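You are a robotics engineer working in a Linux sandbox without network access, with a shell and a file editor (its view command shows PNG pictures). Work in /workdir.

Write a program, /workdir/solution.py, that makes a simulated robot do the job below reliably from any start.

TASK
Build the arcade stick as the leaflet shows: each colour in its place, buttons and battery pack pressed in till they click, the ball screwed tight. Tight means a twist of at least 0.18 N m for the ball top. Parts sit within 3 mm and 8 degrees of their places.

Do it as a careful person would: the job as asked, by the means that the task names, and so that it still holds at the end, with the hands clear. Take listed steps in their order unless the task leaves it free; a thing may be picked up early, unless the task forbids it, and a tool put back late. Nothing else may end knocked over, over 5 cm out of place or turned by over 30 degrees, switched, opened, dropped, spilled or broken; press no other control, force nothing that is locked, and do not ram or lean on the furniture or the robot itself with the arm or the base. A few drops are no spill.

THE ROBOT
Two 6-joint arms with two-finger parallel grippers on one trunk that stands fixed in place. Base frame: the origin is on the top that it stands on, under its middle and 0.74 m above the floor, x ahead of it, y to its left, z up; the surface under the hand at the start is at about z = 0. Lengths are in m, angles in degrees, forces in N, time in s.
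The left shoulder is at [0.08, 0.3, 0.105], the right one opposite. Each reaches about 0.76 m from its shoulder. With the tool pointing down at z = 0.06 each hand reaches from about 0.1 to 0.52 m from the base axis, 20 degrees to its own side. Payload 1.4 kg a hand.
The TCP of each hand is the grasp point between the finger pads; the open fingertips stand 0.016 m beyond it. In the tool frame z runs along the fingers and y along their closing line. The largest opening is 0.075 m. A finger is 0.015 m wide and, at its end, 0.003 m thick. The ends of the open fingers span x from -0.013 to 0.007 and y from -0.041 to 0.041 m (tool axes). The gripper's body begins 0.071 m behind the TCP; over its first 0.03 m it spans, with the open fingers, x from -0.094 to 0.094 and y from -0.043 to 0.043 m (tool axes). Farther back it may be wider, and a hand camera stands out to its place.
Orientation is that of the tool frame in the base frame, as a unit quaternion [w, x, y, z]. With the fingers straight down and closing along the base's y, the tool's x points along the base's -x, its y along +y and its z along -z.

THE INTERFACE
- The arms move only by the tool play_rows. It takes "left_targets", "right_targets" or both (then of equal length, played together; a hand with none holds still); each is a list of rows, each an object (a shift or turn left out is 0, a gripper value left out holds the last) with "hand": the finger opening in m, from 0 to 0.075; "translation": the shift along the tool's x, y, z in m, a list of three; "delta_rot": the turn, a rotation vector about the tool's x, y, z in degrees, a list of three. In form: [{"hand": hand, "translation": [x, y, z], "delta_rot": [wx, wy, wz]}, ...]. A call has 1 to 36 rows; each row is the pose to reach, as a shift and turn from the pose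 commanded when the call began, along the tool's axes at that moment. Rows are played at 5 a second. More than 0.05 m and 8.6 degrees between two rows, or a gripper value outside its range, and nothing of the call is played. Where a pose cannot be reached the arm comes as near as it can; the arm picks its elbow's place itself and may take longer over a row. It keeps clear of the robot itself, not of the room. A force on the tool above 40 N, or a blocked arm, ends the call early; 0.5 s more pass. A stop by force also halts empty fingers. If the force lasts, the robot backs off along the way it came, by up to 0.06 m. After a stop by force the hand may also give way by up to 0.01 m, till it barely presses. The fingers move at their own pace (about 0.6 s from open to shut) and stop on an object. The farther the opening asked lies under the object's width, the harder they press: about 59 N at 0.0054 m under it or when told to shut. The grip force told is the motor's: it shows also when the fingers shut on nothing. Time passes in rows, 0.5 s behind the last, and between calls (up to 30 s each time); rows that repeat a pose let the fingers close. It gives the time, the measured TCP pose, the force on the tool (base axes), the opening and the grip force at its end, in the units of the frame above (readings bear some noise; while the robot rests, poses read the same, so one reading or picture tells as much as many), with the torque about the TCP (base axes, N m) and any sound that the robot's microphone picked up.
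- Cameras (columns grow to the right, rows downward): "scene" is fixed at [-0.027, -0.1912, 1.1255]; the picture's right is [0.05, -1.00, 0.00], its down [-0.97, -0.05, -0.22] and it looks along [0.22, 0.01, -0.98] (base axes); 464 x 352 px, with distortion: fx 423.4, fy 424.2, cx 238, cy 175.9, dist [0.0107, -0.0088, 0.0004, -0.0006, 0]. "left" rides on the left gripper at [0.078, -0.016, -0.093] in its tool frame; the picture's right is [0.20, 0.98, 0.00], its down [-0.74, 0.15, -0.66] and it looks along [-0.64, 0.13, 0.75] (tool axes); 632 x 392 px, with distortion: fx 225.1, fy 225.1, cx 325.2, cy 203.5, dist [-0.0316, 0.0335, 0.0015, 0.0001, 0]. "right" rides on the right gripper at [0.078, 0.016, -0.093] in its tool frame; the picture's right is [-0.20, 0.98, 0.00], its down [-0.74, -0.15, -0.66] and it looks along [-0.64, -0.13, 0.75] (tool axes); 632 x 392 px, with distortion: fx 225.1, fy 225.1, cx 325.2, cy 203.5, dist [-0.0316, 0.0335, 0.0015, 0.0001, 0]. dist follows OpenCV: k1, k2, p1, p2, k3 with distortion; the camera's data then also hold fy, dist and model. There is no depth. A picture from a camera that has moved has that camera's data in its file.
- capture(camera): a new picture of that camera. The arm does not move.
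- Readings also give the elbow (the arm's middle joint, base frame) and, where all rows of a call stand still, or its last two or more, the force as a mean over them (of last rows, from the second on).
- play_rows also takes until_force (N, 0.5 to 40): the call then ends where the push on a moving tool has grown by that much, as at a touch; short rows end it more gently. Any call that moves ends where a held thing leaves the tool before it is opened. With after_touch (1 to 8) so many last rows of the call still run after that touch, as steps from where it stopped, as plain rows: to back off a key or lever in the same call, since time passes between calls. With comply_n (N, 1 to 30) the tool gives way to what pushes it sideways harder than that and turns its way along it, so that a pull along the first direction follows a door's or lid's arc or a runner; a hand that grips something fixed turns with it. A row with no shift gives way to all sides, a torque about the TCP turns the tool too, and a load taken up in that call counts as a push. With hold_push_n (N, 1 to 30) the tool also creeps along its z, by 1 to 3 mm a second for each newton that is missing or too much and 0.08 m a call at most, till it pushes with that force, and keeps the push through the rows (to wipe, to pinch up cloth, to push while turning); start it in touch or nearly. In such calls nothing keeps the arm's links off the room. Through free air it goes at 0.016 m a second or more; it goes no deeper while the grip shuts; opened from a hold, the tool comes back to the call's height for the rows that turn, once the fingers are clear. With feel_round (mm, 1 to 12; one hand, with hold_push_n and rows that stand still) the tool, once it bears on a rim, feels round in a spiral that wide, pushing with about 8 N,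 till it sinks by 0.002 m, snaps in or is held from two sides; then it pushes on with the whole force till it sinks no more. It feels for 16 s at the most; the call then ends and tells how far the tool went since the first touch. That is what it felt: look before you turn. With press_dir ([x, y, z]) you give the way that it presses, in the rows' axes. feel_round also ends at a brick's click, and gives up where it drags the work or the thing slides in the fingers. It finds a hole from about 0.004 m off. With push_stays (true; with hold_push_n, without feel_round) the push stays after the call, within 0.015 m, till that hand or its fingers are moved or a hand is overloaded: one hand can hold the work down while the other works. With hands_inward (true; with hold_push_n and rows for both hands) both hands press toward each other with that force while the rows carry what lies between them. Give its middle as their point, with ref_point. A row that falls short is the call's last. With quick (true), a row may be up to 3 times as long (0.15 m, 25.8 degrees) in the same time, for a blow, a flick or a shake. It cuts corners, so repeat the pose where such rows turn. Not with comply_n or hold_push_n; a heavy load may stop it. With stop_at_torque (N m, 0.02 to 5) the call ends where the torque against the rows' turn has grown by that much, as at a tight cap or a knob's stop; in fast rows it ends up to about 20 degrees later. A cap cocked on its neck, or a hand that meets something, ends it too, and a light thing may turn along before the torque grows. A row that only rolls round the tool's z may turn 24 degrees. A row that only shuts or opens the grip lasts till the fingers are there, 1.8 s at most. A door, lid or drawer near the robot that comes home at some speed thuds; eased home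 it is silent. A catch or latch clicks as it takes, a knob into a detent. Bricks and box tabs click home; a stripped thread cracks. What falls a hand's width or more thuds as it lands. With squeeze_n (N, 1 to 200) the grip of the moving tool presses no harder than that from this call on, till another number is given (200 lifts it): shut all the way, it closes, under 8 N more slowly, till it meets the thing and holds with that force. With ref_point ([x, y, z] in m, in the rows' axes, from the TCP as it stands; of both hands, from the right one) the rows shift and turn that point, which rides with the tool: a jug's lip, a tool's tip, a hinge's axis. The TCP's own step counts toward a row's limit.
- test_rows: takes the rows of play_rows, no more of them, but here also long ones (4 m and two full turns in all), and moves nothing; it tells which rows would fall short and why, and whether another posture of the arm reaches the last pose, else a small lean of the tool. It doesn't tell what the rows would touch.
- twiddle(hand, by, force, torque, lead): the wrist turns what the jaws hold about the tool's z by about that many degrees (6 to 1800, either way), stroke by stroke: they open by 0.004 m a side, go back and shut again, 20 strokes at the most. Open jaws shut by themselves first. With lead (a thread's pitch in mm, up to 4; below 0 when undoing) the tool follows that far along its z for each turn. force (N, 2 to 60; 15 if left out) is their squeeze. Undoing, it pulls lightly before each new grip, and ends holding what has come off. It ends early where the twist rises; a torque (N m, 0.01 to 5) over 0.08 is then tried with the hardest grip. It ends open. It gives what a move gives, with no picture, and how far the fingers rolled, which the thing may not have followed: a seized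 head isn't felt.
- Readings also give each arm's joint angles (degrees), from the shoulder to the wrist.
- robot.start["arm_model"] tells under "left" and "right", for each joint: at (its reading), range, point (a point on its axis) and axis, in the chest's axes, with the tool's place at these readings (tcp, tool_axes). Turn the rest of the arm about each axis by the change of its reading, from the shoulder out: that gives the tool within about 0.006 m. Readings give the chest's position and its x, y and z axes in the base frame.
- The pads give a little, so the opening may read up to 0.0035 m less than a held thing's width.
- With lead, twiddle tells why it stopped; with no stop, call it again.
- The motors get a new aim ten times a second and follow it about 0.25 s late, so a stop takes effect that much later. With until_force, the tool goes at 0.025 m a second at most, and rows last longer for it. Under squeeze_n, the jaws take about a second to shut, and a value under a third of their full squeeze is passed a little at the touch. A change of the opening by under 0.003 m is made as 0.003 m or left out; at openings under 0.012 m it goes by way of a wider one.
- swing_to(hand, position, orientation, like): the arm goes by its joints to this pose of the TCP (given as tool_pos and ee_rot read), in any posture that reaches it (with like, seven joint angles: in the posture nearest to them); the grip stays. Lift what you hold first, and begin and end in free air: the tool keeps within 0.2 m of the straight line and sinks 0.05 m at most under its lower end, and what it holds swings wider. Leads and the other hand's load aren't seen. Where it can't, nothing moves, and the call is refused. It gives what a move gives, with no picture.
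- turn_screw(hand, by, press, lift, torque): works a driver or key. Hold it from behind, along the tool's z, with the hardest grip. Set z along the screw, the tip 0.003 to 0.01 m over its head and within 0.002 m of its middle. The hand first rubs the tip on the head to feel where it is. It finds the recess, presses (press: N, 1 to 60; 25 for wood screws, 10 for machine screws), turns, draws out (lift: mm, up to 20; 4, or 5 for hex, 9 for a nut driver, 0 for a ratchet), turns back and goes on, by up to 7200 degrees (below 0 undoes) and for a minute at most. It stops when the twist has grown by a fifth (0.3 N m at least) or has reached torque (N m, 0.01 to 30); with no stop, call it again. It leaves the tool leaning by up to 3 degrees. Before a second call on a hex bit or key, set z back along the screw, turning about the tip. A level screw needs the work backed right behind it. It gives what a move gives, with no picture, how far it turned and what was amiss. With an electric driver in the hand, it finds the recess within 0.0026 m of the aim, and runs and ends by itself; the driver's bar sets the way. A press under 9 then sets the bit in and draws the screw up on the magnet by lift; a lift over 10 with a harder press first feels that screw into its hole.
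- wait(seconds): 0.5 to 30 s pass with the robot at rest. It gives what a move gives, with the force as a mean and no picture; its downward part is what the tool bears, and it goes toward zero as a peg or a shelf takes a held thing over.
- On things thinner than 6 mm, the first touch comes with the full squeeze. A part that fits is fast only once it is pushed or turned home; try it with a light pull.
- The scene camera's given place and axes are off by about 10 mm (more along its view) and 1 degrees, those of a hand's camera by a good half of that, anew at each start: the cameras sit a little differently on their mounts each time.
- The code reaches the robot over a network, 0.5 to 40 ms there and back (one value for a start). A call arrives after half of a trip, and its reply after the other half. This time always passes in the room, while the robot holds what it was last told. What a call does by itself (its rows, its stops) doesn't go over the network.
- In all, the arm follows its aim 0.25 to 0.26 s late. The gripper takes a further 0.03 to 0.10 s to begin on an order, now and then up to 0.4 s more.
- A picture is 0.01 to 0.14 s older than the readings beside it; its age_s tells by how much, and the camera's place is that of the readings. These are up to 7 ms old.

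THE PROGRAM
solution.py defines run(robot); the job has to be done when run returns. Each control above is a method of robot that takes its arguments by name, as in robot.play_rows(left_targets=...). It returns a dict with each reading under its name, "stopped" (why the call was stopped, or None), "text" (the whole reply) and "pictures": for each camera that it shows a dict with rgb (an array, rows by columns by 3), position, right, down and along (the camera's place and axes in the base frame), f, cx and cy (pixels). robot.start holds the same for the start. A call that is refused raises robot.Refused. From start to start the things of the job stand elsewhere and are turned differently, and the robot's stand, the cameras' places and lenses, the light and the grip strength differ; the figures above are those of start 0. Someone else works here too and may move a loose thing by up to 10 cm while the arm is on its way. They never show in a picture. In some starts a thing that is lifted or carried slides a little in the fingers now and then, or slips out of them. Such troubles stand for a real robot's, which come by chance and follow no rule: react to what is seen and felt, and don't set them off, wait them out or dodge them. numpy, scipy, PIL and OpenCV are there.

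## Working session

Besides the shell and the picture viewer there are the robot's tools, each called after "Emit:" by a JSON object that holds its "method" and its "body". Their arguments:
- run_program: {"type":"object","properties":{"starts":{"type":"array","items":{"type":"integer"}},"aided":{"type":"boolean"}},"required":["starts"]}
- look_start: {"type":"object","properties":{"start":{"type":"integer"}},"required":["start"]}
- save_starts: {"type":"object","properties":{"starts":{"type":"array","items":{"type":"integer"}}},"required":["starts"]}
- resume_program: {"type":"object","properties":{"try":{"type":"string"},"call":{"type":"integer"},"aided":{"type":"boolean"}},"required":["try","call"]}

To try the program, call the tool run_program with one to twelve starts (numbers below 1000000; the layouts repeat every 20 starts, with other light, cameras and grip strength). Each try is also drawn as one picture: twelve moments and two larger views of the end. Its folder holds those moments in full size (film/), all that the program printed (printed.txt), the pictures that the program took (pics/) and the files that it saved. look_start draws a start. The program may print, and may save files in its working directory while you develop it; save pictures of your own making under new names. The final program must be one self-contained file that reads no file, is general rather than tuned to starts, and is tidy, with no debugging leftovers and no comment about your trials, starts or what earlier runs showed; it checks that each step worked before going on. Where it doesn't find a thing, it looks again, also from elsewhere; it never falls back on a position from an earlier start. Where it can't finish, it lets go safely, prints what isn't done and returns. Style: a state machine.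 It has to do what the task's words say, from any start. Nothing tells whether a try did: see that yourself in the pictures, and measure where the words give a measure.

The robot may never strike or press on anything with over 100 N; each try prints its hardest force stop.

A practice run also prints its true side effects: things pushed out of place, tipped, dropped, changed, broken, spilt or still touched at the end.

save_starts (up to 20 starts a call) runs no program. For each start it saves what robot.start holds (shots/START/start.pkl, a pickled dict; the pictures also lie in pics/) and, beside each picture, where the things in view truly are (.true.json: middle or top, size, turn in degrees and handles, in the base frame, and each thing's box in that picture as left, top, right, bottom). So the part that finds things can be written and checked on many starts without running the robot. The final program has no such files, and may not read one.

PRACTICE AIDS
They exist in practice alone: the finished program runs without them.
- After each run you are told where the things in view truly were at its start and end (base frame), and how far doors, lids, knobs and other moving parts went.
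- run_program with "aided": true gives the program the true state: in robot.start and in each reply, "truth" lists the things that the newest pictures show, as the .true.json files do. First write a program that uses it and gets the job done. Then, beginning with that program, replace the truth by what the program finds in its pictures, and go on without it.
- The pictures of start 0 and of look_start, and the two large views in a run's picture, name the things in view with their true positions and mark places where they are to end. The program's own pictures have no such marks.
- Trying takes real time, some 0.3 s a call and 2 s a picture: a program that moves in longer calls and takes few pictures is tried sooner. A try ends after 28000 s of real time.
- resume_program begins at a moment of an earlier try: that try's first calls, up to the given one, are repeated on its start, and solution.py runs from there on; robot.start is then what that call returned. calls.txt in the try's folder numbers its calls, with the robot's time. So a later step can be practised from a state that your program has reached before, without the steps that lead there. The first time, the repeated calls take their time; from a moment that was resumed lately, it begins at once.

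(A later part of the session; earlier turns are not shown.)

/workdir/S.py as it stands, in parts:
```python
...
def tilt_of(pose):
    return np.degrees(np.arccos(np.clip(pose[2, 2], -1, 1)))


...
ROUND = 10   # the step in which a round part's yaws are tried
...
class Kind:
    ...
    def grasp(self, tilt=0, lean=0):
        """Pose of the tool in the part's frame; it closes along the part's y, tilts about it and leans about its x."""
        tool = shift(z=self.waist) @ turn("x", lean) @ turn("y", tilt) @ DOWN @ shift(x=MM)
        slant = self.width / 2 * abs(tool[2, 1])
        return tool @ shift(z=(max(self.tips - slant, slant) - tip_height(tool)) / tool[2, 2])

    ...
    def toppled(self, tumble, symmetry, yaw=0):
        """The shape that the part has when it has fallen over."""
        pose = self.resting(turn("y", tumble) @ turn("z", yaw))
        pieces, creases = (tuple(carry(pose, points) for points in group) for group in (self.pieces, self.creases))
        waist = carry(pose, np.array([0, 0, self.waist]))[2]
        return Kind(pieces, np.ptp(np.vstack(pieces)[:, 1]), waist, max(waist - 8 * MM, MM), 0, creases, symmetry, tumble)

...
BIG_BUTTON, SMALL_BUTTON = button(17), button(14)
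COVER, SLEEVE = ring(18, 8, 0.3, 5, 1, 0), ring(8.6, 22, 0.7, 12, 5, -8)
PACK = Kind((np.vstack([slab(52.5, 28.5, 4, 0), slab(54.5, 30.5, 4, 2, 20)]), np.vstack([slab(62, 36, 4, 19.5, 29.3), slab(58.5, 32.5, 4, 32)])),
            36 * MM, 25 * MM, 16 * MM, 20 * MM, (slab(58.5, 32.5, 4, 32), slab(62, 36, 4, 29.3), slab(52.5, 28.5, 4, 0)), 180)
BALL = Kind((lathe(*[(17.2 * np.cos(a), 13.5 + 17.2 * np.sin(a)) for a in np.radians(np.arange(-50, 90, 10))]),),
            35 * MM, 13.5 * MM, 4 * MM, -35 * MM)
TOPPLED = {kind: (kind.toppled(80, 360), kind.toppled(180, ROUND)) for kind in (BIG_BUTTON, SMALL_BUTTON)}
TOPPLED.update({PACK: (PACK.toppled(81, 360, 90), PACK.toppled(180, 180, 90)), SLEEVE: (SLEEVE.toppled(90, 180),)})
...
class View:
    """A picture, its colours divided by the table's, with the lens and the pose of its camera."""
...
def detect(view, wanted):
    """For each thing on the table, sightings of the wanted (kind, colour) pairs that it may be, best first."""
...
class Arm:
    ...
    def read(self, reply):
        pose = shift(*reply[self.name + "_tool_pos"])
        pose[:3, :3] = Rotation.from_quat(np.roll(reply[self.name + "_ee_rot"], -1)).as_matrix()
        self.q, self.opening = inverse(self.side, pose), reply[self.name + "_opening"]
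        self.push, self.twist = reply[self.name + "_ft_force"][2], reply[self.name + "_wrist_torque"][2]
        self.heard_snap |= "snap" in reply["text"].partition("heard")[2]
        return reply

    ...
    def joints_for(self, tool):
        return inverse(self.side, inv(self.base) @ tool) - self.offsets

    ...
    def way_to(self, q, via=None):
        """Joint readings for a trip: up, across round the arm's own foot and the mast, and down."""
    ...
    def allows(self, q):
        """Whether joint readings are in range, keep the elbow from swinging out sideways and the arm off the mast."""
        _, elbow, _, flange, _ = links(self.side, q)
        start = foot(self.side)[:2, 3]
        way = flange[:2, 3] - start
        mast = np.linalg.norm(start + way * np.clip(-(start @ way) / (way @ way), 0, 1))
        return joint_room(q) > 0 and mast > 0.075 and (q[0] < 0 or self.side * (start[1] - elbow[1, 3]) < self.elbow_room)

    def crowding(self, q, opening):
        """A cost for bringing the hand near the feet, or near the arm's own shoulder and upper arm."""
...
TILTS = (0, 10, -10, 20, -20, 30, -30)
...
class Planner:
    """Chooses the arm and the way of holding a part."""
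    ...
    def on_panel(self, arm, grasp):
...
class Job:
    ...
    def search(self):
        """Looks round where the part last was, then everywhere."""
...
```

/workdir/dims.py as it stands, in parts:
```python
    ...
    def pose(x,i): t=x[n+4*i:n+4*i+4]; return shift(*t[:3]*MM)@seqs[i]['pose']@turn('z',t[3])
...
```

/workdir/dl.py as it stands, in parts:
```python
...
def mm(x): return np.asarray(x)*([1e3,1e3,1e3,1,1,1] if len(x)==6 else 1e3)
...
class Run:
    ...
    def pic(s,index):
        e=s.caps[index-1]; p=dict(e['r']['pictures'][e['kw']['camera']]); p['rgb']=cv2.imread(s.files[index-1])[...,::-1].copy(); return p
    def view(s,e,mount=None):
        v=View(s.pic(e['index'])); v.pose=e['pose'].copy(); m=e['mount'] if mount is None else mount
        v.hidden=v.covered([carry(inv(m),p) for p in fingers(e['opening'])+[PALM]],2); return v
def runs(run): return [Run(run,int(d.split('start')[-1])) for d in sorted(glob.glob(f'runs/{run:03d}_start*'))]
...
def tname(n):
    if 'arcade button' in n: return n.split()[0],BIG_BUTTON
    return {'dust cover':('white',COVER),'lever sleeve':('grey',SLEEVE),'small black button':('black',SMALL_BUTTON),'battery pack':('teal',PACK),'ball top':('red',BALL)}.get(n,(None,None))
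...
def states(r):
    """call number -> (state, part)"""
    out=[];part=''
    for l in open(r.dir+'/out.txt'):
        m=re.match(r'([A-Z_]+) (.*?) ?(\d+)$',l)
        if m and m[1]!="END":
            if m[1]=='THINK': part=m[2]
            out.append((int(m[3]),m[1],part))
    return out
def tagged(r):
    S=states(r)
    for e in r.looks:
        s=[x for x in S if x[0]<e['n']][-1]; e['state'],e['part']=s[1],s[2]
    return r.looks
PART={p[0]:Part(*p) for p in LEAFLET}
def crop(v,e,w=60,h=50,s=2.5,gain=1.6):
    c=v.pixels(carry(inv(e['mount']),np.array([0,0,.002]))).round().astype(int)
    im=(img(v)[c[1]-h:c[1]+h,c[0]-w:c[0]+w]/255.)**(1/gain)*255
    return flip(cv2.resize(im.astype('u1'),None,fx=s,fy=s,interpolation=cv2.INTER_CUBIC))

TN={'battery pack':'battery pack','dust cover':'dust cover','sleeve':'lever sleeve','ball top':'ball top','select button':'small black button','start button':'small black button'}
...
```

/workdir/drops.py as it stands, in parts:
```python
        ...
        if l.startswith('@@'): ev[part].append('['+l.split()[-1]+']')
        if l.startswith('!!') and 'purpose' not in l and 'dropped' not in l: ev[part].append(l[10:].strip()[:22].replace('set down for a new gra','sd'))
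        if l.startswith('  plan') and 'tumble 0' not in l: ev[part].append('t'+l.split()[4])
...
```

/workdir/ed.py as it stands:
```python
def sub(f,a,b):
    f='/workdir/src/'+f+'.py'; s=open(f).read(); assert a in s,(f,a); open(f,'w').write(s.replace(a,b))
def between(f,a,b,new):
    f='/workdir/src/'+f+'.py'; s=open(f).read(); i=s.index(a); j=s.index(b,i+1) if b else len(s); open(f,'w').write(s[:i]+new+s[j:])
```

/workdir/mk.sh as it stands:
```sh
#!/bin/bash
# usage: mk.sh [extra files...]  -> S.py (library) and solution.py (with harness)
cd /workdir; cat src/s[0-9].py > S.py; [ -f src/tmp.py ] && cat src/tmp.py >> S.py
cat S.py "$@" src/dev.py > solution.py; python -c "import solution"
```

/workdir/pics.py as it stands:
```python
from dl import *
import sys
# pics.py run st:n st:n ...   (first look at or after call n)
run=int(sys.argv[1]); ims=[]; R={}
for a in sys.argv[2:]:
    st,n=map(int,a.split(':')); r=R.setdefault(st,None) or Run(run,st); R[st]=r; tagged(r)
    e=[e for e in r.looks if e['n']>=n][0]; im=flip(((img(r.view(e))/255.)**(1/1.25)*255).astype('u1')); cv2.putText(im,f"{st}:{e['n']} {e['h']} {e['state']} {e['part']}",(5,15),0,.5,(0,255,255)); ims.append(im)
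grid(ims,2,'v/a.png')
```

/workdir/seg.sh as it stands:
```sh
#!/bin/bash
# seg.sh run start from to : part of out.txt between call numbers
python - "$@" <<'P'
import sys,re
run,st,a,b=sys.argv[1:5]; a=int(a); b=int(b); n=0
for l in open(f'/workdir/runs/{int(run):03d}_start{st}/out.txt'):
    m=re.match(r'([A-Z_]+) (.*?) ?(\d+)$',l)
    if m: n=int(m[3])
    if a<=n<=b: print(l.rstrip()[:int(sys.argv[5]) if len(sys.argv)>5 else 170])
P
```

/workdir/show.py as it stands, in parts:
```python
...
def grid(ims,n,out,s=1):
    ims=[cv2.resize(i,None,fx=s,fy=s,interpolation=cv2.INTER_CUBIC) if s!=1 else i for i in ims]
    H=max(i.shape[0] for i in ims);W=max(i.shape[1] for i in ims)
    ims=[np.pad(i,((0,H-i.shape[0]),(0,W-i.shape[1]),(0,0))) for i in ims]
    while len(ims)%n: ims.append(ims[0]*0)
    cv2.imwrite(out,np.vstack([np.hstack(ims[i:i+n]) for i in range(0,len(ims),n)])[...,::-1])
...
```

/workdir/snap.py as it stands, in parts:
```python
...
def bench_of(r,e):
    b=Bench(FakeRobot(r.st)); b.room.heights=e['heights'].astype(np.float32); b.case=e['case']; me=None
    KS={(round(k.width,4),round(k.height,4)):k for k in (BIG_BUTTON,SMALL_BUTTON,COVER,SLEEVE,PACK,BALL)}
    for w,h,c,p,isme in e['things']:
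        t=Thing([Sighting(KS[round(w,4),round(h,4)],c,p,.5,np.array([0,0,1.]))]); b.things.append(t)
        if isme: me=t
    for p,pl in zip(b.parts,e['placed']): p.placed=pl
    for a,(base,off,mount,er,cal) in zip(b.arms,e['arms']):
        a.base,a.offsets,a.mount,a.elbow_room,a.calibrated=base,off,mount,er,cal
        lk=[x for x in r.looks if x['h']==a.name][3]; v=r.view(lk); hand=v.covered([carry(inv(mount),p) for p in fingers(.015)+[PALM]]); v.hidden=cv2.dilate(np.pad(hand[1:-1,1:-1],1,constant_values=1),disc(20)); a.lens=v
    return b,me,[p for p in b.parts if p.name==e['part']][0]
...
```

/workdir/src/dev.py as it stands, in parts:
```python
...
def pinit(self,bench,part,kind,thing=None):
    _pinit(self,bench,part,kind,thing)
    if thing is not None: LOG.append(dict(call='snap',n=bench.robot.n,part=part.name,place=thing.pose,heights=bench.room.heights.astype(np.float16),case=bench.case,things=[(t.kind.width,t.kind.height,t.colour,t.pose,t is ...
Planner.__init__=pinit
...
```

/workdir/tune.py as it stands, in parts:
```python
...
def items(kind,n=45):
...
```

```bash
cd /workdir && python - <<'EOF'
from ed import *
sub('dev','things=[(t.kind.width,t.kind.height,t.colour,t.pose,t is thing) for t in bench.things]','things=[(t.kind.width,t.kind.height,t.colour,t.pose,t is thing) for t in bench.things],tumble=kind.tumble')
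s=open('snap.py').read()
s=s.replace("for k in (BIG_BUTTON,SMALL_BUTTON,COVER,SLEEVE,PACK,BALL)}","for k in sum(TOPPLED.values(),())+(BIG_BUTTON,SMALL_BUTTON,COVER,SLEEVE,PACK,BALL)}")
open('snap.py','w').write(s)
EOF
cat > t1.py <<'EOF'
from snap import *
r=Run(26,109); S=[e for e in r.L if e['call']=='snap' and e['part']=='purple button']; e=S[2]
b,me,part=bench_of(r,e); P=Planner(b,part,part.kind,me)
print([(t.colour,round(t.kind.height*1e3),mm(t.pose[:2,3]).round()) for t in b.things]); print(mm(b.case[:3,3]),tilt_of(b.case),mm((b.case@part.home)[:3,3]))
for arm in b.arms:
  for tilt in TILTS:
    f=P.on_panel(arm,part.kind.grasp(tilt)); print(arm.name,tilt,[(round(s.cost),round(max(arm.crowding(arm.joints_for(p),.042) for p in s.poses))) for s in f[:4]])
h=P.panel.heights; im=cv2.applyColorMap((np.clip(h/.2,0,1)**.5*255).astype('u1'),cv2.COLORMAP_JET)[::-1,::-1][50:170,150:320]
cv2.imwrite('v/a.png',cv2.resize(im,None,fx=4,fy=4,interpolation=cv2.INTER_NEAREST))
EOF
python t1.py; ./seg.sh 26 109 900 952 200 | grep -v "   locate" | head -50
```

```text
[('teal', 32, array([ 403., -429.])), ('black', 28, array([ 351., -473.])), ('pink', 28, array([ 130., -481.])), ('black', 28, array([ 388., -522.])), ('grey', 22, array([ 383., -104.])), ('white', 8, array([442., -80.])), ('red', 30, array([508., -38.])), ('grey', 22, array([ 503., -128.])), ('purple', 28, array([199., -51.]))]
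[ 240.84 -265.25   45.74] 0.11619010058142339 [ 208.36 -341.07   31.09]
left 0 []
left 10 []
left -10 []
left 20 []
left -20 []
left 30 []
left -30 []
right 0 [(27, 8), (28, 7), (30, 8), (32, 12)]
right 10 [(25, 3), (26, 4), (27, 7), (27, 6)]
right -10 [(33, 13), (51, 35), (52, 37), (53, 34)]
right 20 [(33, 2), (33, 2), (34, 3), (36, 3)]
right -20 [(37, 18), (55, 41), (73, 53), (100, 91)]
right 30 [(45, 2), (45, 3), (47, 2), (47, 2)]
right -30 [(107, 96), (204, 190), (209, 200), (283, 263)]
PRESS  903
   case [-0.16  0.15  0.09  0.08 -0.12  0.01] 221 0.79
   press gap 5.3 push 14.8 [-1.23 -0.22 -5.18 -0.2  -0.42  0.15]
   press gap 3.9 push 20.4 [-0.46 -0.09 -3.98 -0.71 -1.02 -0.05]
   press gap 2.1 push 26.1 [ 0.79 -0.76 -2.32 -0.71 -1.02 -0.05]
   press gap 1.7 push 32.4 [ 0.95 -0.79 -1.97 -0.88 -1.22 -0.15]
white button: no click
!! FAILED no click
PRESS  912
   case [ 0.52  0.32 -0.38  0.04 -0.11 -0.17] 219 0.78
   press gap 5.4 push 14.9 [-1.12  0.13 -5.32 -0.62 -0.79  0.4 ]
   press gap 4.3 push 18.2 [-0.57  0.11 -4.32 -0.79 -0.99  0.41]
   press gap 2.9 push 26.3 [ 0.34 -0.23 -3.   -0.66 -0.91  0.29]
   press gap 2.1 push 33.0 [ 0.76 -0.24 -2.26 -0.78 -0.88  0.18]
white button: no click
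!! FAILED no click
PRESS  922
   case [-0.49 -0.48  0.02 -0.12  0.21  0.15] 224 0.79
   press gap 5.4 push 12.1 [-0.24 -0.47 -5.47 -0.74 -0.77  0.29]
   press gap 4.3 push 18.5 [ 0.51 -0.32 -4.44 -0.62 -0.68  0.06]
   press gap 3.3 push 25.6 [ 1.03 -0.67 -3.57 -0.95 -1.08  0.08]
   press gap 2.2 push 30.5 [ 1.44 -1.08 -2.47 -0.78 -0.88  0.07]
   press gap 2.0 push 39.3 [ 1.39 -0.72 -2.27 -0.79 -0.88  0.07]
white button: no click
!! FAILED no click
PRESS  932
   case [ 0.13 -0.02  0.01 -0.01 -0.04 -0.04] 217 0.76
   press gap 5.3 push 13.6 [-1.16 -0.33 -5.28 -0.54 -0.83 -0.06]
   press gap 4.3 push 17.9 [-0.94 -0.11 -4.29 -0.43 -0.85 -0.06]
   press gap 3.1 push 24.6 [-0.02 -0.59 -3.2  -0.43 -0.85 -0.06]
   press gap 2.3 push 30.7 [ 0.33 -1.34 -2.49 -0.73 -1.14 -0.04]
   press gap 2.0 push 38.1 [ 0.14 -1.13 -2.16 -0.74 -1.13 -0.29]
white button: no click
!! FAILED no click
PRESS  943
   case [0.05 0.11 0.28 0.02 0.01 0.  ] 225 0.78
   press gap 4.9 push 15.3 [-0.33 -0.54 -4.92 -0.05 -0.22  0.01]
   press gap 3.8 push 21.5 [-0.03 -0.37 -3.88 -0.19 -0.31  0.01]
   press gap 2.2 push 27.4 [ 1.18 -1.37 -2.41 -0.19 -0.31  0.01]
   press gap 1.9 push 34.7 [ 1.26 -1.04 -2.12 -0.2  -0.31 -0.21]
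white button: no click
!! FAILED no click
GIVE_UP  952
CHOOSE  952
THINK purple button 952
  plan right False tumble 0 tilt 0 lean 0 cost 0.8 yaw 110 [ 65.  20. 107.  55.  90. -49.] [241.8  -71.65]
```

```bash
cd /workdir && cat > t2.py <<'EOF'
from snap import *
def at(run,st,n,armname,goal):
    r=Run(run,st); e=[e for e in r.L if e['call']=='snap' and e['n']<=n][-1]
    b,me,part=bench_of(r,e); arm=[a for a in b.arms if a.name==armname][0]
    arm.read([x for x in r.L if x.get('n',1e9)<=n and 'r' in x and 'left_tool_pos' in x['r']][-1]['r']); print('q',arm.q,arm.allows(arm.q),arm.elbow_room,arm.offsets)
    way=arm.way_to(np.array(goal,float)); print(len(way)); 
    for i,q in enumerate(way):
        if not arm.allows(q): print(i,q)
    print([ (x['n'],x['r']['text'][:150]) for x in r.L if x['call']=='test_rows' and n<=x['n']<=n+6 and 'fall short' in x['r']['text']])
at(26,79,1114,'right',[39,1,134,35,50,99])
EOF
python t2.py | head -30; ./seg.sh 26 210 452 475 200 | grep -v "locate\|   case"; ./seg.sh 26 210 909 1081 200 | grep -B6 -A3 "no clear" | grep -v "locate\|   case"
```

```text
q [  52.73   16.48   97.96   76.97   63.87 -117.13] False 0.3849999999999999 [-0.36  0.12  0.31  2.33 -1.05  2.93]
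57
0 [  52.73   15.49   96.63   77.21   63.87 -117.13]
1 [  52.73   13.48   93.02   77.82   63.87 -117.13]
2 [  52.73   12.02   88.84   78.46   63.87 -117.13]
3 [  52.73   11.57   86.94   78.73   63.87 -117.13]
[(1115, 'right hand would fall short: row 2 (row 2: joint 4 at its end (1 is at the shoulder); short by 0.226 m and 200.0 degrees; another posture of the arm r'), (1116, 'right hand would fall short: row 2 (row 2: joint 4 at its end (1 is at the shoulder); short by 0.231 m and 196.0 degrees; another posture of the arm r'), (1118, 'right hand would fall short: row 2 (row 2: joint 4 at its end (1 is at the shoulder); short by 0.226 m and 200.0 degrees; another posture of the arm r'), (1119, 'right hand would fall short: row 2 (row 2: joint 4 at its end (1 is at the shoulder); short by 0.231 m and 196.0 degrees; another posture of the arm r'), (1120, 'right hand would fall short: row 2, 3, 4, 5, 6, 7, 8, 9, 10 (row 2: joint 4 at its end (1 is at the shoulder); short by 0.215 m and 112.0 degrees; ano')]
CHOOSE  452
THINK orange button 452
  plan right True tumble 0 tilt 0 lean 0 cost 5.8 yaw 30 [ 58. -16. 144.  52.  91.  28.] [ 116.71 -170.13]
APPROACH  455
orange button: no clear way
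!! FAILED no clear way
RECOVER  455
CHOOSE  456
THINK orange button 456
  plan right True tumble 0 tilt 0 lean 0 cost 13.8 yaw 30 [ 58. -16. 144.  52.  91.  28.] [ 116.71 -170.13]
APPROACH  458
orange button: no clear way
!! FAILED no clear way
RECOVER  458
CHOOSE  458
THINK orange button 458
  plan right True tumble 0 tilt 0 lean 0 cost 21.8 yaw 30 [ 58. -16. 144.  52.  91.  28.] [ 116.71 -170.13]
APPROACH  460
orange button: no clear way
!! FAILED no clear way
RECOVER  460
CHOOSE  460
THINK orange button 460
  plan right True tumble 0 tilt 0 lean 0 cost 29.8 yaw 30 [ 58. -16. 144.  52.  91.  28.] [ 116.71 -170.13]
APPROACH  462
orange button: no clear way
!! FAILED no clear way
RECOVER  462
CHOOSE  462
THINK orange button 462
  plan right True tumble 0 tilt -20 lean 0 cost 15.1 yaw 100 [ 80.   6. 132.  61.  98. -18.] [ 116.71 -170.13]
APPROACH  465
STRADDLE  468
   table 2.1 push 13.0
TAKE  471
   take [ 1.   -0.25  0.21  0.07  0.21  0.06]
   opening 32.9
TAKE  990
   take [-2.08  0.19 -1.33  0.33  0.18 -0.24]
   opening 32.9
SET_DOWN  999
  rest (np.float64(5.0), array([100.,  10.]), 'tilt 44', array([ 76., -18., 140.,  16.,  74., -17.]))
pink button: no clear way
!! FAILED no clear way
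RECOVER  1001
SET_DOWN  1001
  rest (np.float64(3.3), array([100.,  90.]), 'tilt 44', array([ 85.,  -1., 127.,  10.,  95.,   4.]))
```

```bash
cd /workdir && sed -i "s/^at(26,79.*/at(26,210,455,'right',[58,-24,136,68,91,28]); at(26,210,999,'right',[76,-18,140,16,74,-17])/" t2.py && python t2.py | cut -c1-900 | head -40; python - <<'EOF'
from dl import *
r=Run(26,210)
for x in r.L:
    if x['call']=='test_rows' and (452<=x['n']<=458 or 999<=x['n']<=1002): print(x['n'],x['r']['text'][:400])
EOF
```

```text
q [ 29.23  -7.53 122.66  54.12  74.19 -52.94] True 0.06 [-0.37 -0.12 -0.03  0.27 -1.3  -0.7 ]
27
16 [ 50.97 -22.   117.56  82.41  88.    13.54]
17 [ 53.29 -22.71 117.98  83.36  89.03  18.53]
18 [ 55.25 -23.24 118.29  84.11  89.87  22.58]
19 [ 56.75 -23.6  118.49  84.66  90.49  25.56]
20 [ 57.68 -23.81 118.61  84.99  90.87  27.39]
21 [ 58.   -24.16 118.82  84.22  91.    28.  ]
22 [ 58.   -24.22 121.39  82.72  91.    28.  ]
23 [ 58.   -24.61 127.71  76.83  91.    28.  ]
24 [ 58.   -24.34 133.65  70.67  91.    28.  ]
25 [ 58. -24. 136.  68.  91.  28.]
26 [ 58. -24. 136.  68.  91.  28.]
[]
q [ 14.61   1.   116.35  62.81  91.22 -43.29] True 0.06 [-0.37 -0.12 -0.03  0.27 -1.3  -0.7 ]
21
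10 [ 56.81 -21.54 119.49  52.29  79.03 -24.68]
11 [ 65.02 -21.95 120.53  46.65  76.97 -21.54]
12 [ 71.11 -21.56 120.97  41.91  75.37 -19.09]
13 [ 74.78 -21.   121.09  38.76  74.35 -17.53]
14 [ 76.   -20.76 121.11  37.65  74.   -17.  ]
15 [ 76.   -20.85 123.11  35.74  74.   -17.  ]
16 [ 76.   -20.76 128.16  30.61  74.   -17.  ]
17 [ 76.   -19.96 134.    23.96  74.   -17.  ]
18 [ 76.   -18.67 138.4   18.27  74.   -17.  ]
[(1000, "right hand would fall short: row 9, 10 (row 9: the arm would meet the robot's body; short by 0.011 m and 0.0 degrees; no clear posture reaches the las"), (1002, "right hand would fall short: row 9, 10 (row 9: the arm would meet the robot's body; short by 0.011 m and 0.0 degrees; no clear posture reaches the las")]
454 every row is in reach
455 every row is in reach
457 every row is in reach
458 every row is in reach
1000 right hand would fall short: row 9, 10 (row 9: the arm would meet the robot's body; short by 0.011 m and 0.0 degrees; no clear posture reaches the last pose from here; it does with the tool turned by [-15.0, 3.0, 0.0] degrees about the base axes)
1001 every row is in reach
1002 right hand would fall short: row 9, 10 (row 9: the arm would meet the robot's body; short by 0.011 m and 0.0 degrees; no clear posture reaches the last pose from here; it does with the tool turned by [-15.0, 3.0, 0.0] degrees about the base axes)
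```

```bash
cd /workdir && cat > t3.py <<'EOF'
from dl import *
import sys
run=int(sys.argv[1])
for r in runs(run):
    tagged(r); n=0; part=''; ev=[]
    for l in open(r.dir+'/out.txt'):
        m=re.match(r'([A-Z_]+) (.*?) ?(\d+)$',l)
        if m:
            n=int(m[3]); st=m[1]
            if m[1]=='THINK': part=m[2]
        if l.startswith('  plan'):
            w=l.split(); xy=np.array(l.split('[')[-1].strip(' ]\n').split(),float)/1e3
            lk=[e for e in r.looks if e['n']>n]
            if not lk: continue
            T=[t for t in lk[0]['truth'] or [] if t['name']==TN.get(part,part.replace(' button',' arcade button'))]
            t=min(T,key=lambda t:np.hypot(*(t['centre'][:2]-xy))) if T else None
            ev.append([part,n,f"t{w[4]} g{w[6]} y{w[12]}",t and f"T{t['tilt']:.0f}",''])
        if l.startswith('  rest') and ev: ev[-1][4]+=' r'+(re.search(r"tilt (\S+)'",l) or [0,'None'])[1]
        if l.startswith('!!') and ev and 'set down' not in l: ev[-1][4]+=' !'+l[10:16]
    for p in dict.fromkeys(e[0] for e in ev):
        E=[e for e in ev if e[0]==p]
        if any(e[3] not in('T0',None) or not e[2].startswith('t0') for e in E): print(r.st,p.split()[0],' | '.join(f'{e[1]}:{e[2]} {e[3]}{e[4]}' for e in E[1:]))
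EOF
python t3.py 26 | cut -c1-700
```

```text
109 red 101:t80 g-30 y-152 T78 r41 | 127:t0 g0 y80 T0
109 yellow 188:t180 g-30 y30 T161 !it lie | 202:t80 g-30 y51 T161 !it lie | 208:t80 g-30 y-130 T161 !not ma | 224:t180 g-30 y30 T161 !it lie | 237:t80 g-30 y48 T161 r41 | 264:t80 g-0 y-140 T78 r37 | 301:t80 g-30 y99 T78 r41 | 338:t80 g-20 y-16 T78 r42 | 371:t0 g0 y110 T0
109 blue 513:t180 g-30 y90 T180 r42 | 546:t80 g10 y-149 T116 r42 | 610:t80 g-10 y-126 T78 r31 | 656:t0 g0 y100 T0
109 white 751:t80 g-20 y-19 T117 !it lie | 760:t80 g-30 y141 T117 !it lie | 773:t80 g-30 y68 T117 !it lie | 779:t80 g-30 y53 T117 !it lie | 785:t80 g-20 y-116 T117 !it lie | 796:t80 g-30 y88 T117 !it lie | 808:t80 g-20 y-92 T117 r43 | 842:t180 g-30 y-170 T180 !gone f | 861:t0 g0 y-50 T180 !no cli !no cli !no cli !no cli !no cli !no cli !no cli
109 battery 1457:t180 g-30 y-107 T0 !it lie | 1466:t0 g0 y-17 T0
109 start 1563:t80 g-30 y85 T78 !it lie | 1570:t80 g-30 y-99 T78 r44 | 1597:t0 g0 y-40 T0
210 white 698:t0 g0 y-60 T78 !not wh | 710:t80 g-10 y152 T78 r31
210 purple 810:t80 g-10 y-156 T78 r31 | 866:t0 g0 y20 T0
210 pink 933:t180 g-30 y-90 T180 !gone f | 948:t0 g-10 y-80 T180 !it lie | 954:t180 g-30 y-90 T180 r42 | 980:t80 g0 y56 T117 r44 !no cle r44 | 1011:t80 g-10 y83 T78 r36 | 1043:t0 g30 y-90 T0
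210 start 1218:t0 g0 y-50 T0 !let go !droppe | 1244:t80 g10 y-86 T78 r42 | 1273:t80 g-10 y-96 T78 r40 | 1300:t0 g0 y0 T0
44 yellow 142:t80 g-30 y-131 T78 r41 | 172:t0 g0 y90 T0
44 orange 318:t180 g-30 y140 T78 !it lie | 326:t80 g-30 y133 T78 r41 | 349:t0 g0 y60 T0
44 white 406:t80 g-20 y-98 T78 r42 | 444:t0 g0 y-30 T0
44 purple 498:t180 g-30 y-160 T180 r42 | 526:t80 g-0 y76 T117 !gone f | 552:t80 g0 y80 T117 r44 | 583:t80 g-10 y53 T117 r43 | 622:t180 g-30 y-20 T180 r42 | 658:t80 g-0 y75 T117 r41 | 699:t80 g-20 y-68 T117 !it lie | 711:t180 g-30 y-170 T117 !it lie | 719:t80 g-10 y-127 T117 r43 | 749:t80 g-30 y-146 T78 r32 | 790:t0 g10 y70 T0
44 pink 850:t80 g-30 y-105 T78 r41 | 898:t0 g0 y-70 T0
79 pink 617:t80 g-30 y158 T117 r41 | 646:t80 g-20 y-42 T78 r41 | 669:t80 g-30 y53 T78 !stoppe | 693:t80 g-20 y63 T78 r38 | 720:t80 g-30 y36 T117 !it lie | 727:t80 g-20 y-135 T117 !it lie !no way | 833:t0 g10 y80 T117 !it lie !no way | 938:t0 g10 y80 T117 !it has r-18 | 979:t80 g-20 y90 T117 !it lie | 985:t180 g-30 y140 T117 !it lie | 991:t80 g-20 y107 T117 !it lie | 996:t80 g-10 y51 T117 r43
79 battery 1075:t180 g-30 y151 T80 !the fi | 1087:t180 g-30 y-29 T80 r42 !no cle r42 !no cle r42 !no cle r42 !no cle r42 !no cle r42 !no cle r42 !no cle r42 !no cle r42 !no cle r42 !no cle r42 !no cle r42 !no cle r42 !no cle r42 !no cle
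79 dust 1327:t0 g0 y70 T180
79 sleeve 1380:t0 g0 y30 T180 !it doe
```

```bash
cd /workdir && python - <<'EOF'
from dl import *
r=Run(26,109); tagged(r)
for n in (191,755):
    e=[e for e in r.looks if e['n']>n][0]; print([t for t in e['truth'] if t.get('tilt',0)>10 and 'button' in t['name']])
ims=[]
for st,n in ((109,191),(109,205),(109,755),(109,765),(109,776),(109,845),(109,865),(79,722),(79,730),(44,702),(44,714),(79,1080)):
    r=Run(26,st); tagged(r); e=[e for e in r.looks if e['n']>n][0]; v=r.view(e)
    ims.append(crop(v,e,70,75,2,1.3))
grid(ims,6,'v/a.png')
EOF
```

```text
[{'name': 'yellow arcade button', 'centre': [0.162, 0.006, 0.016], 'size': [0.034, 0.034, 0.029], 'yaw': 32.0, 'tilt': 161, 'foot_top_z': [-0.005, 0.037]}]
[{'name': 'white arcade button', 'centre': [0.1, -0.017, 0.016], 'size': [0.034, 0.034, 0.029], 'yaw': 28.0, 'tilt': 117, 'foot_top_z': [-0.011, 0.044]}]
```

View /workdir/v/a.png

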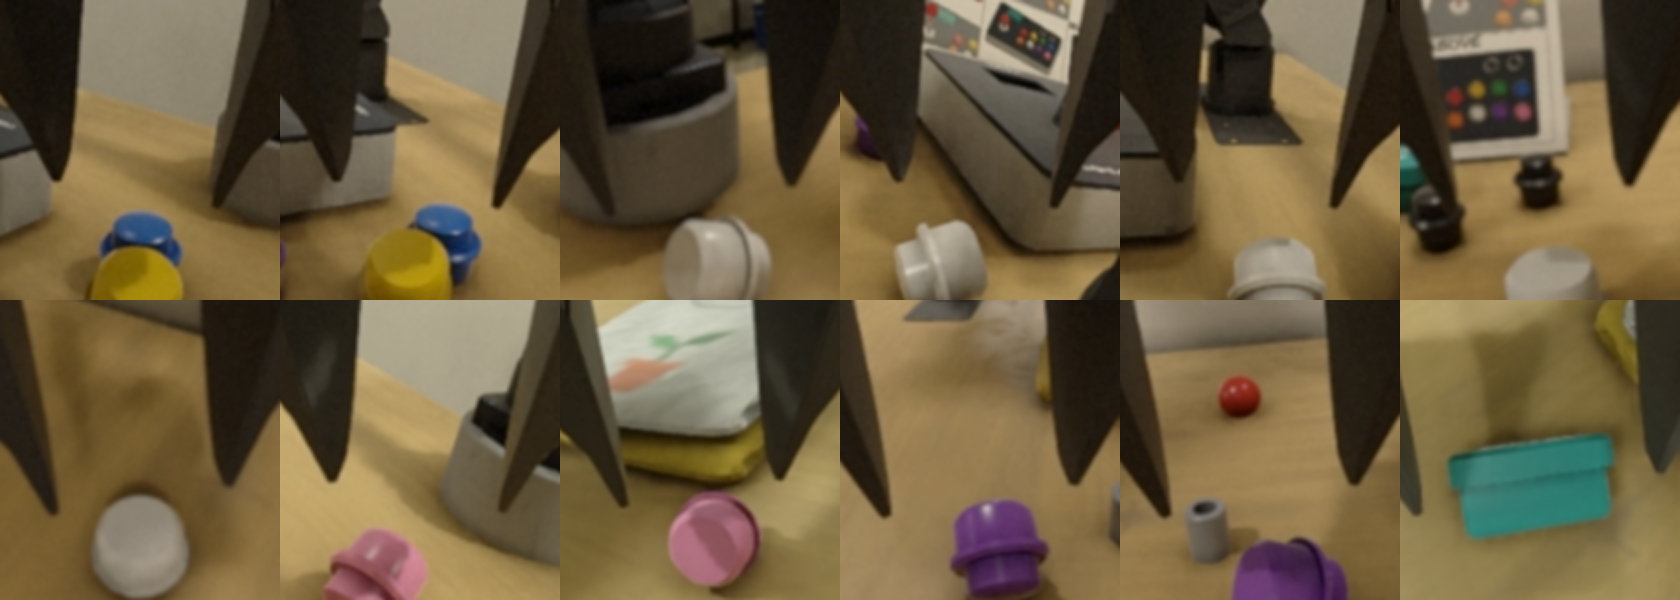

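```bash
cd /workdir && python - <<'EOF'
from ed import *
sub('s2','(kind.toppled(80, 360), kind.toppled(180, ROUND))','(kind.toppled(78, 360), kind.toppled(117, 360), kind.toppled(180, ROUND))')
EOF
./mk.sh src/x8.py; cat > t4.py <<'EOF'
from dl import *
import time,sys
from multiprocessing import Pool
def one(st):
    r=Run(26,st); tagged(r); out=[]
    for e in r.looks:
        if e['state'] not in('APPROACH','SEARCH','SET_DOWN'): continue
        p=PART[e['part']]
        if p.kind not in TOPPLED: continue
        T=[t for t in e['truth'] or [] if t['name']==TN.get(p.name,p.name.replace(' button',' arcade button')) and t['centre'][2]<.025]
        if len(T)!=1: continue
        t=T[0]; v=r.view(e); d=np.linalg.norm(v.pose[:3,3]-t['centre'])
        if d>.33: continue
        v=View(r.pic(e['index']),e['wood']); v.pose=e['pose']; v.hidden=r.view(e).hidden
        t0=time.time(); F=[f for f in detect(v,{(s,p.colour) for s in p.shapes}) if np.hypot(*(f[0].pose[:2,3]-t['centre'][:2]))<.07]
        if F: f=F[0]; out.append((st,e['n'],p.name,t['tilt'],round(d,2),[(s.kind.tumble,round(s.score,2)) for s in f],time.time()-t0,round(np.degrees(np.arcsin((v.pose[2,3]-.014)/np.linalg.norm(v.pose[:3,3]-f[0].pose[:3,3]))))))
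        else: out.append((st,e['n'],p.name,t['tilt'],round(d,2),[],time.time()-t0,0))
    return out
O=sum(Pool(2).map(one,[109,79,44,210]),[]); pickle.dump(O,open('t4.pkl','wb'))
C=collections.Counter((o[3] if o[3]>5 else 0,o[5][0][0] if o[5] else None) for o in O); print(sorted(C.items(),key=str)); print(np.mean([o[6] for o in O]))
for o in O:
    if o[5] and abs(o[5][0][0]-o[3])>20: print(o[:6],o[7])
EOF
python t4.py | sed 's/np.float64//g'
```

```text
[((0, 0.0), 129), ((0, 117), 3), ((0, 180), 1), ((116, 117), 3), ((117, 117), 37), ((117, 78), 2), ((117, None), 1), ((161, 117), 4), ((161, 78), 2), ((161, None), 1), ((180, 0.0), 2), ((180, 180), 12), ((180, None), 2), ((78, 117), 4), ((78, 78), 34), ((78, None), 2), ((80, 180), 1), ((80, 81), 2)]
1.3119115602871603
(109, 188, 'yellow button', 161, (0.26), [(117, (0.56)), (180, (0.55)), (0.0, (0.53)), (78, (0.47))]) 49
(109, 202, 'yellow button', 161, (0.17), [(117, (0.58)), (78, (0.52)), (180, (0.45)), (0.0, (0.4))]) 35
(109, 208, 'yellow button', 161, (0.16), [(78, (0.57)), (117, (0.55)), (0.0, (0.46)), (180, (0.39))]) 36
(109, 224, 'yellow button', 161, (0.25), [(117, (0.63)), (78, (0.57)), (180, (0.54)), (0.0, (0.44))]) 61
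(109, 237, 'yellow button', 161, (0.17), [(117, (0.57)), (180, (0.55)), (78, (0.55)), (0.0, (0.52))]) 34
(109, 243, 'yellow button', 161, (0.17), [(78, (0.56)), (117, (0.55)), (180, (0.46)), (0.0, (0.34))]) 34
(109, 280, 'yellow button', 78, (0.17), [(117, (0.65)), (78, (0.64)), (0.0, (0.53)), (180, (0.52))]) 52
(109, 656, 'blue button', 0, (0.18), [(117, (0.65)), (0.0, (0.64)), (180, (0.53)), (78, (0.52))]) 67
(109, 820, 'white button', 117, (0.19), [(78, (0.58)), (117, (0.54)), (0.0, (0.53)), (180, (0.27))]) 42
(79, 462, 'white button', 0, (0.17), [(117, (0.67)), (180, (0.66)), (0.0, (0.64)), (78, (0.54))]) 62
(79, 480, 'white button', 0, (0.18), [(117, (0.67)), (0.0, (0.66)), (180, (0.65)), (78, (0.56))]) 63
(79, 1075, 'battery pack', 80, (0.19), [(180, (0.55)), (0.0, (0.41)), (81, (0.12))]) 45
(79, 1380, 'sleeve', 180, (0.26), [(0.0, (0.86)), (90, (0.16))]) 63
(79, 1386, 'sleeve', 180, (0.19), [(0.0, (1.0)), (90, (0.59))]) 55
(44, 318, 'orange button', 78, (0.32), [(117, (0.73)), (180, (0.67)), (78, (0.64)), (0.0, (0.54))]) 43
(210, 748, 'white button', 0, (0.17), [(180, (0.75)), (0.0, (0.67)), (117, (0.65)), (78, (0.6))]) 69
(210, 980, 'pink button', 117, (0.14), [(78, (0.6)), (117, (0.54)), (180, (0.49)), (0.0, (0.26))]) 26
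(210, 1250, 'start button', 78, (0.16), [(117, (0.52)), (78, (0.36)), (180, (0.22)), (0.0, (0.18))]) 51
(210, 1273, 'start button', 78, (0.14), [(117, (0.53)), (78, (0.5)), (0.0, (0.18)), (180, (0.08))]) 29
```

```bash
cd /workdir && ./seg.sh 26 210 536 575 160 | grep -v "^white\|   held\|align"| head -40;  ./seg.sh 26 109 1640 1675 160 | grep -v "^dust\|   held\|align"| head -30; ./seg.sh 26 44 1030 1075 200 | grep -v "^select\|   held\|align\|  case"| head -40; python pics.py 26 210:552 210:556 109:1657 109:1661 44:1042 44:1058
```

```text
BRING  541
@@ DROP white button E
   case [ 1.46 -0.05 -0.36 -0.3  -0.04 -0.15] 153 0.81
!! FAILED let go on purpose
RECOVER  547
LOST  547
!! FAILED dropped over its place
PRESS  548
   case [-0.09  0.19  0.61  0.01  0.19  0.09] 177 0.73
   press gap 5.0 push 6.5 [ 4.56 -2.37 -5.02  0.26  0.26  0.15]
   press gap 2.1 push 5.4 [10.47 -4.98 -2.2   0.57  1.3   0.09]
   press gap -2.1 push 7.4 [15.78 -7.49  1.88  1.22  2.64  0.1 ]
   press gap -4.2 push 9.2 [18.99 -9.13  3.98  1.59  3.26  0.1 ]
   press gap -6.0 push 9.4 [ 20.51 -10.05   5.8    1.58   3.1    0.1 ]
!! FAILED not in its hole
INSPECT  558
   case [ 0.15  1.9  -0.67  0.33 -0.23  0.27] 295 0.85
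   stray [ 179.26 -130.3    46.33] 2019 2823
SALVAGE  561
  salvage right 0.0 [ 179.26 -130.3 ]
   case [-1.59 -1.28 -0.95  0.2   0.08 -0.2 ] 235 0.83
   stray [227.01 -75.68  45.38] 248 1201
!! FAILED not seen on the panel
INSPECT  572
   case [ 0.58 -0.4   1.01 -0.18  0.19 -0.01] 260 0.81
   stray [226.08 -75.64  46.38] 483 1624
SALVAGE  575
  salvage right 1.0 [226.08 -75.64]
   case [ 0.42  1.61 -0.22 -0.14  0.09 -0.25] 186 0.72
   stray [ 196.98 -142.76   46.16] 3038 3684
!! FAILED not seen on the panel
BRING  1645
@@ DROP dust cover C
   case [-2.13 -0.04  0.61  0.23  0.29  0.44] 246 0.83
!! FAILED let go on purpose
RECOVER  1653
LOST  1653
!! FAILED dropped
INSPECT  1654
   case [ 1.72 -0.55 -0.25 -0.17 -0.09 -0.31] 277 0.82
   stray [ 165.49 -280.41   45.95] 6216 2350
   case [ 0.6   0.13 -0.48  0.12 -0.1   0.03] 229 0.8
   stray [ 219.59 -407.23   45.47] 806 2643
SALVAGE  1660
  salvage right 32.0 [ 219.59 -407.23]
   case [-1.68  0.66 -1.14 -0.75 -0.1  -0.32] 120 0.92
!! FAILED not seen on the panel
INSPECT  1666
   case [0.07 0.09 1.87 0.72 0.39 0.44] 240 0.78
   stray [ 159.16 -271.01   46.19] 1366 2079
SALVAGE  1669
  salvage right 67.3 [ 159.16 -271.01]
   case [ 0.67 -0.14 -0.32 -0.1  -0.01 -0.05] 187 0.72
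   stray [ 164.29 -177.23   45.87] 586 1974
!! FAILED not seen on the panel
INSPECT  1674
   case [-0.26 -0.08  0.34  0.08 -0.15 -0.27] 274 0.81
   stray [ 166.37 -278.85   46.21] 6364 2338
   case [ 1.58 -0.69 -0.53 -0.03 -0.18  0.16] 222 0.77
   stray [ 219.48 -407.42   45.68] 764 2658
RECOVER  1033
LOST  1033
!! FAILED dropped
INSPECT  1034
   stray [ 197.34 -379.56   45.63] 533 1112
SALVAGE  1037
  salvage right 32.7 [ 197.34 -379.56]
   stray [ 209.36 -364.05   45.46] 1148 1698
   opening 16.2
!! FAILED missed on the panel
INSPECT  1051
   stray [ 200.41 -369.81   46.43] 416 1054
SALVAGE  1054
  salvage right 40.3 [ 200.41 -369.81]
   stray [ 193.88 -379.61   45.87] 601 1482
   opening 25.7
SET_DOWN  1064
  rest (np.float64(0.0), array([280., -90.]), 'tilt 0', array([40., 19., 95., 68., 90., -1.]))
   [1067 play_rows] stopped in row 20 (right hand): the held thing left the tool; the commanded pose is now the measured one
!! FAILED stopped in row 20 (right hand): the held thing left the tool; the commanded pose is now the measured one
RECOVER  1068
LOST  1068
!! FAILED dropped
SEARCH  1069
THINK select button 1072
  plan right True tumble 0 tilt 30 lean 0 cost 0.1 yaw -50 [-46.  26. 101.  26.  92.   2.] [ 350.58 -623.2 ]
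APPROACH  1075
   locate [0.79 0.19 0.3  0.82 0.2  0.33] [117, 43, 45, 121, 45, 49] [ 1.42 -1.31 -0.01]
```

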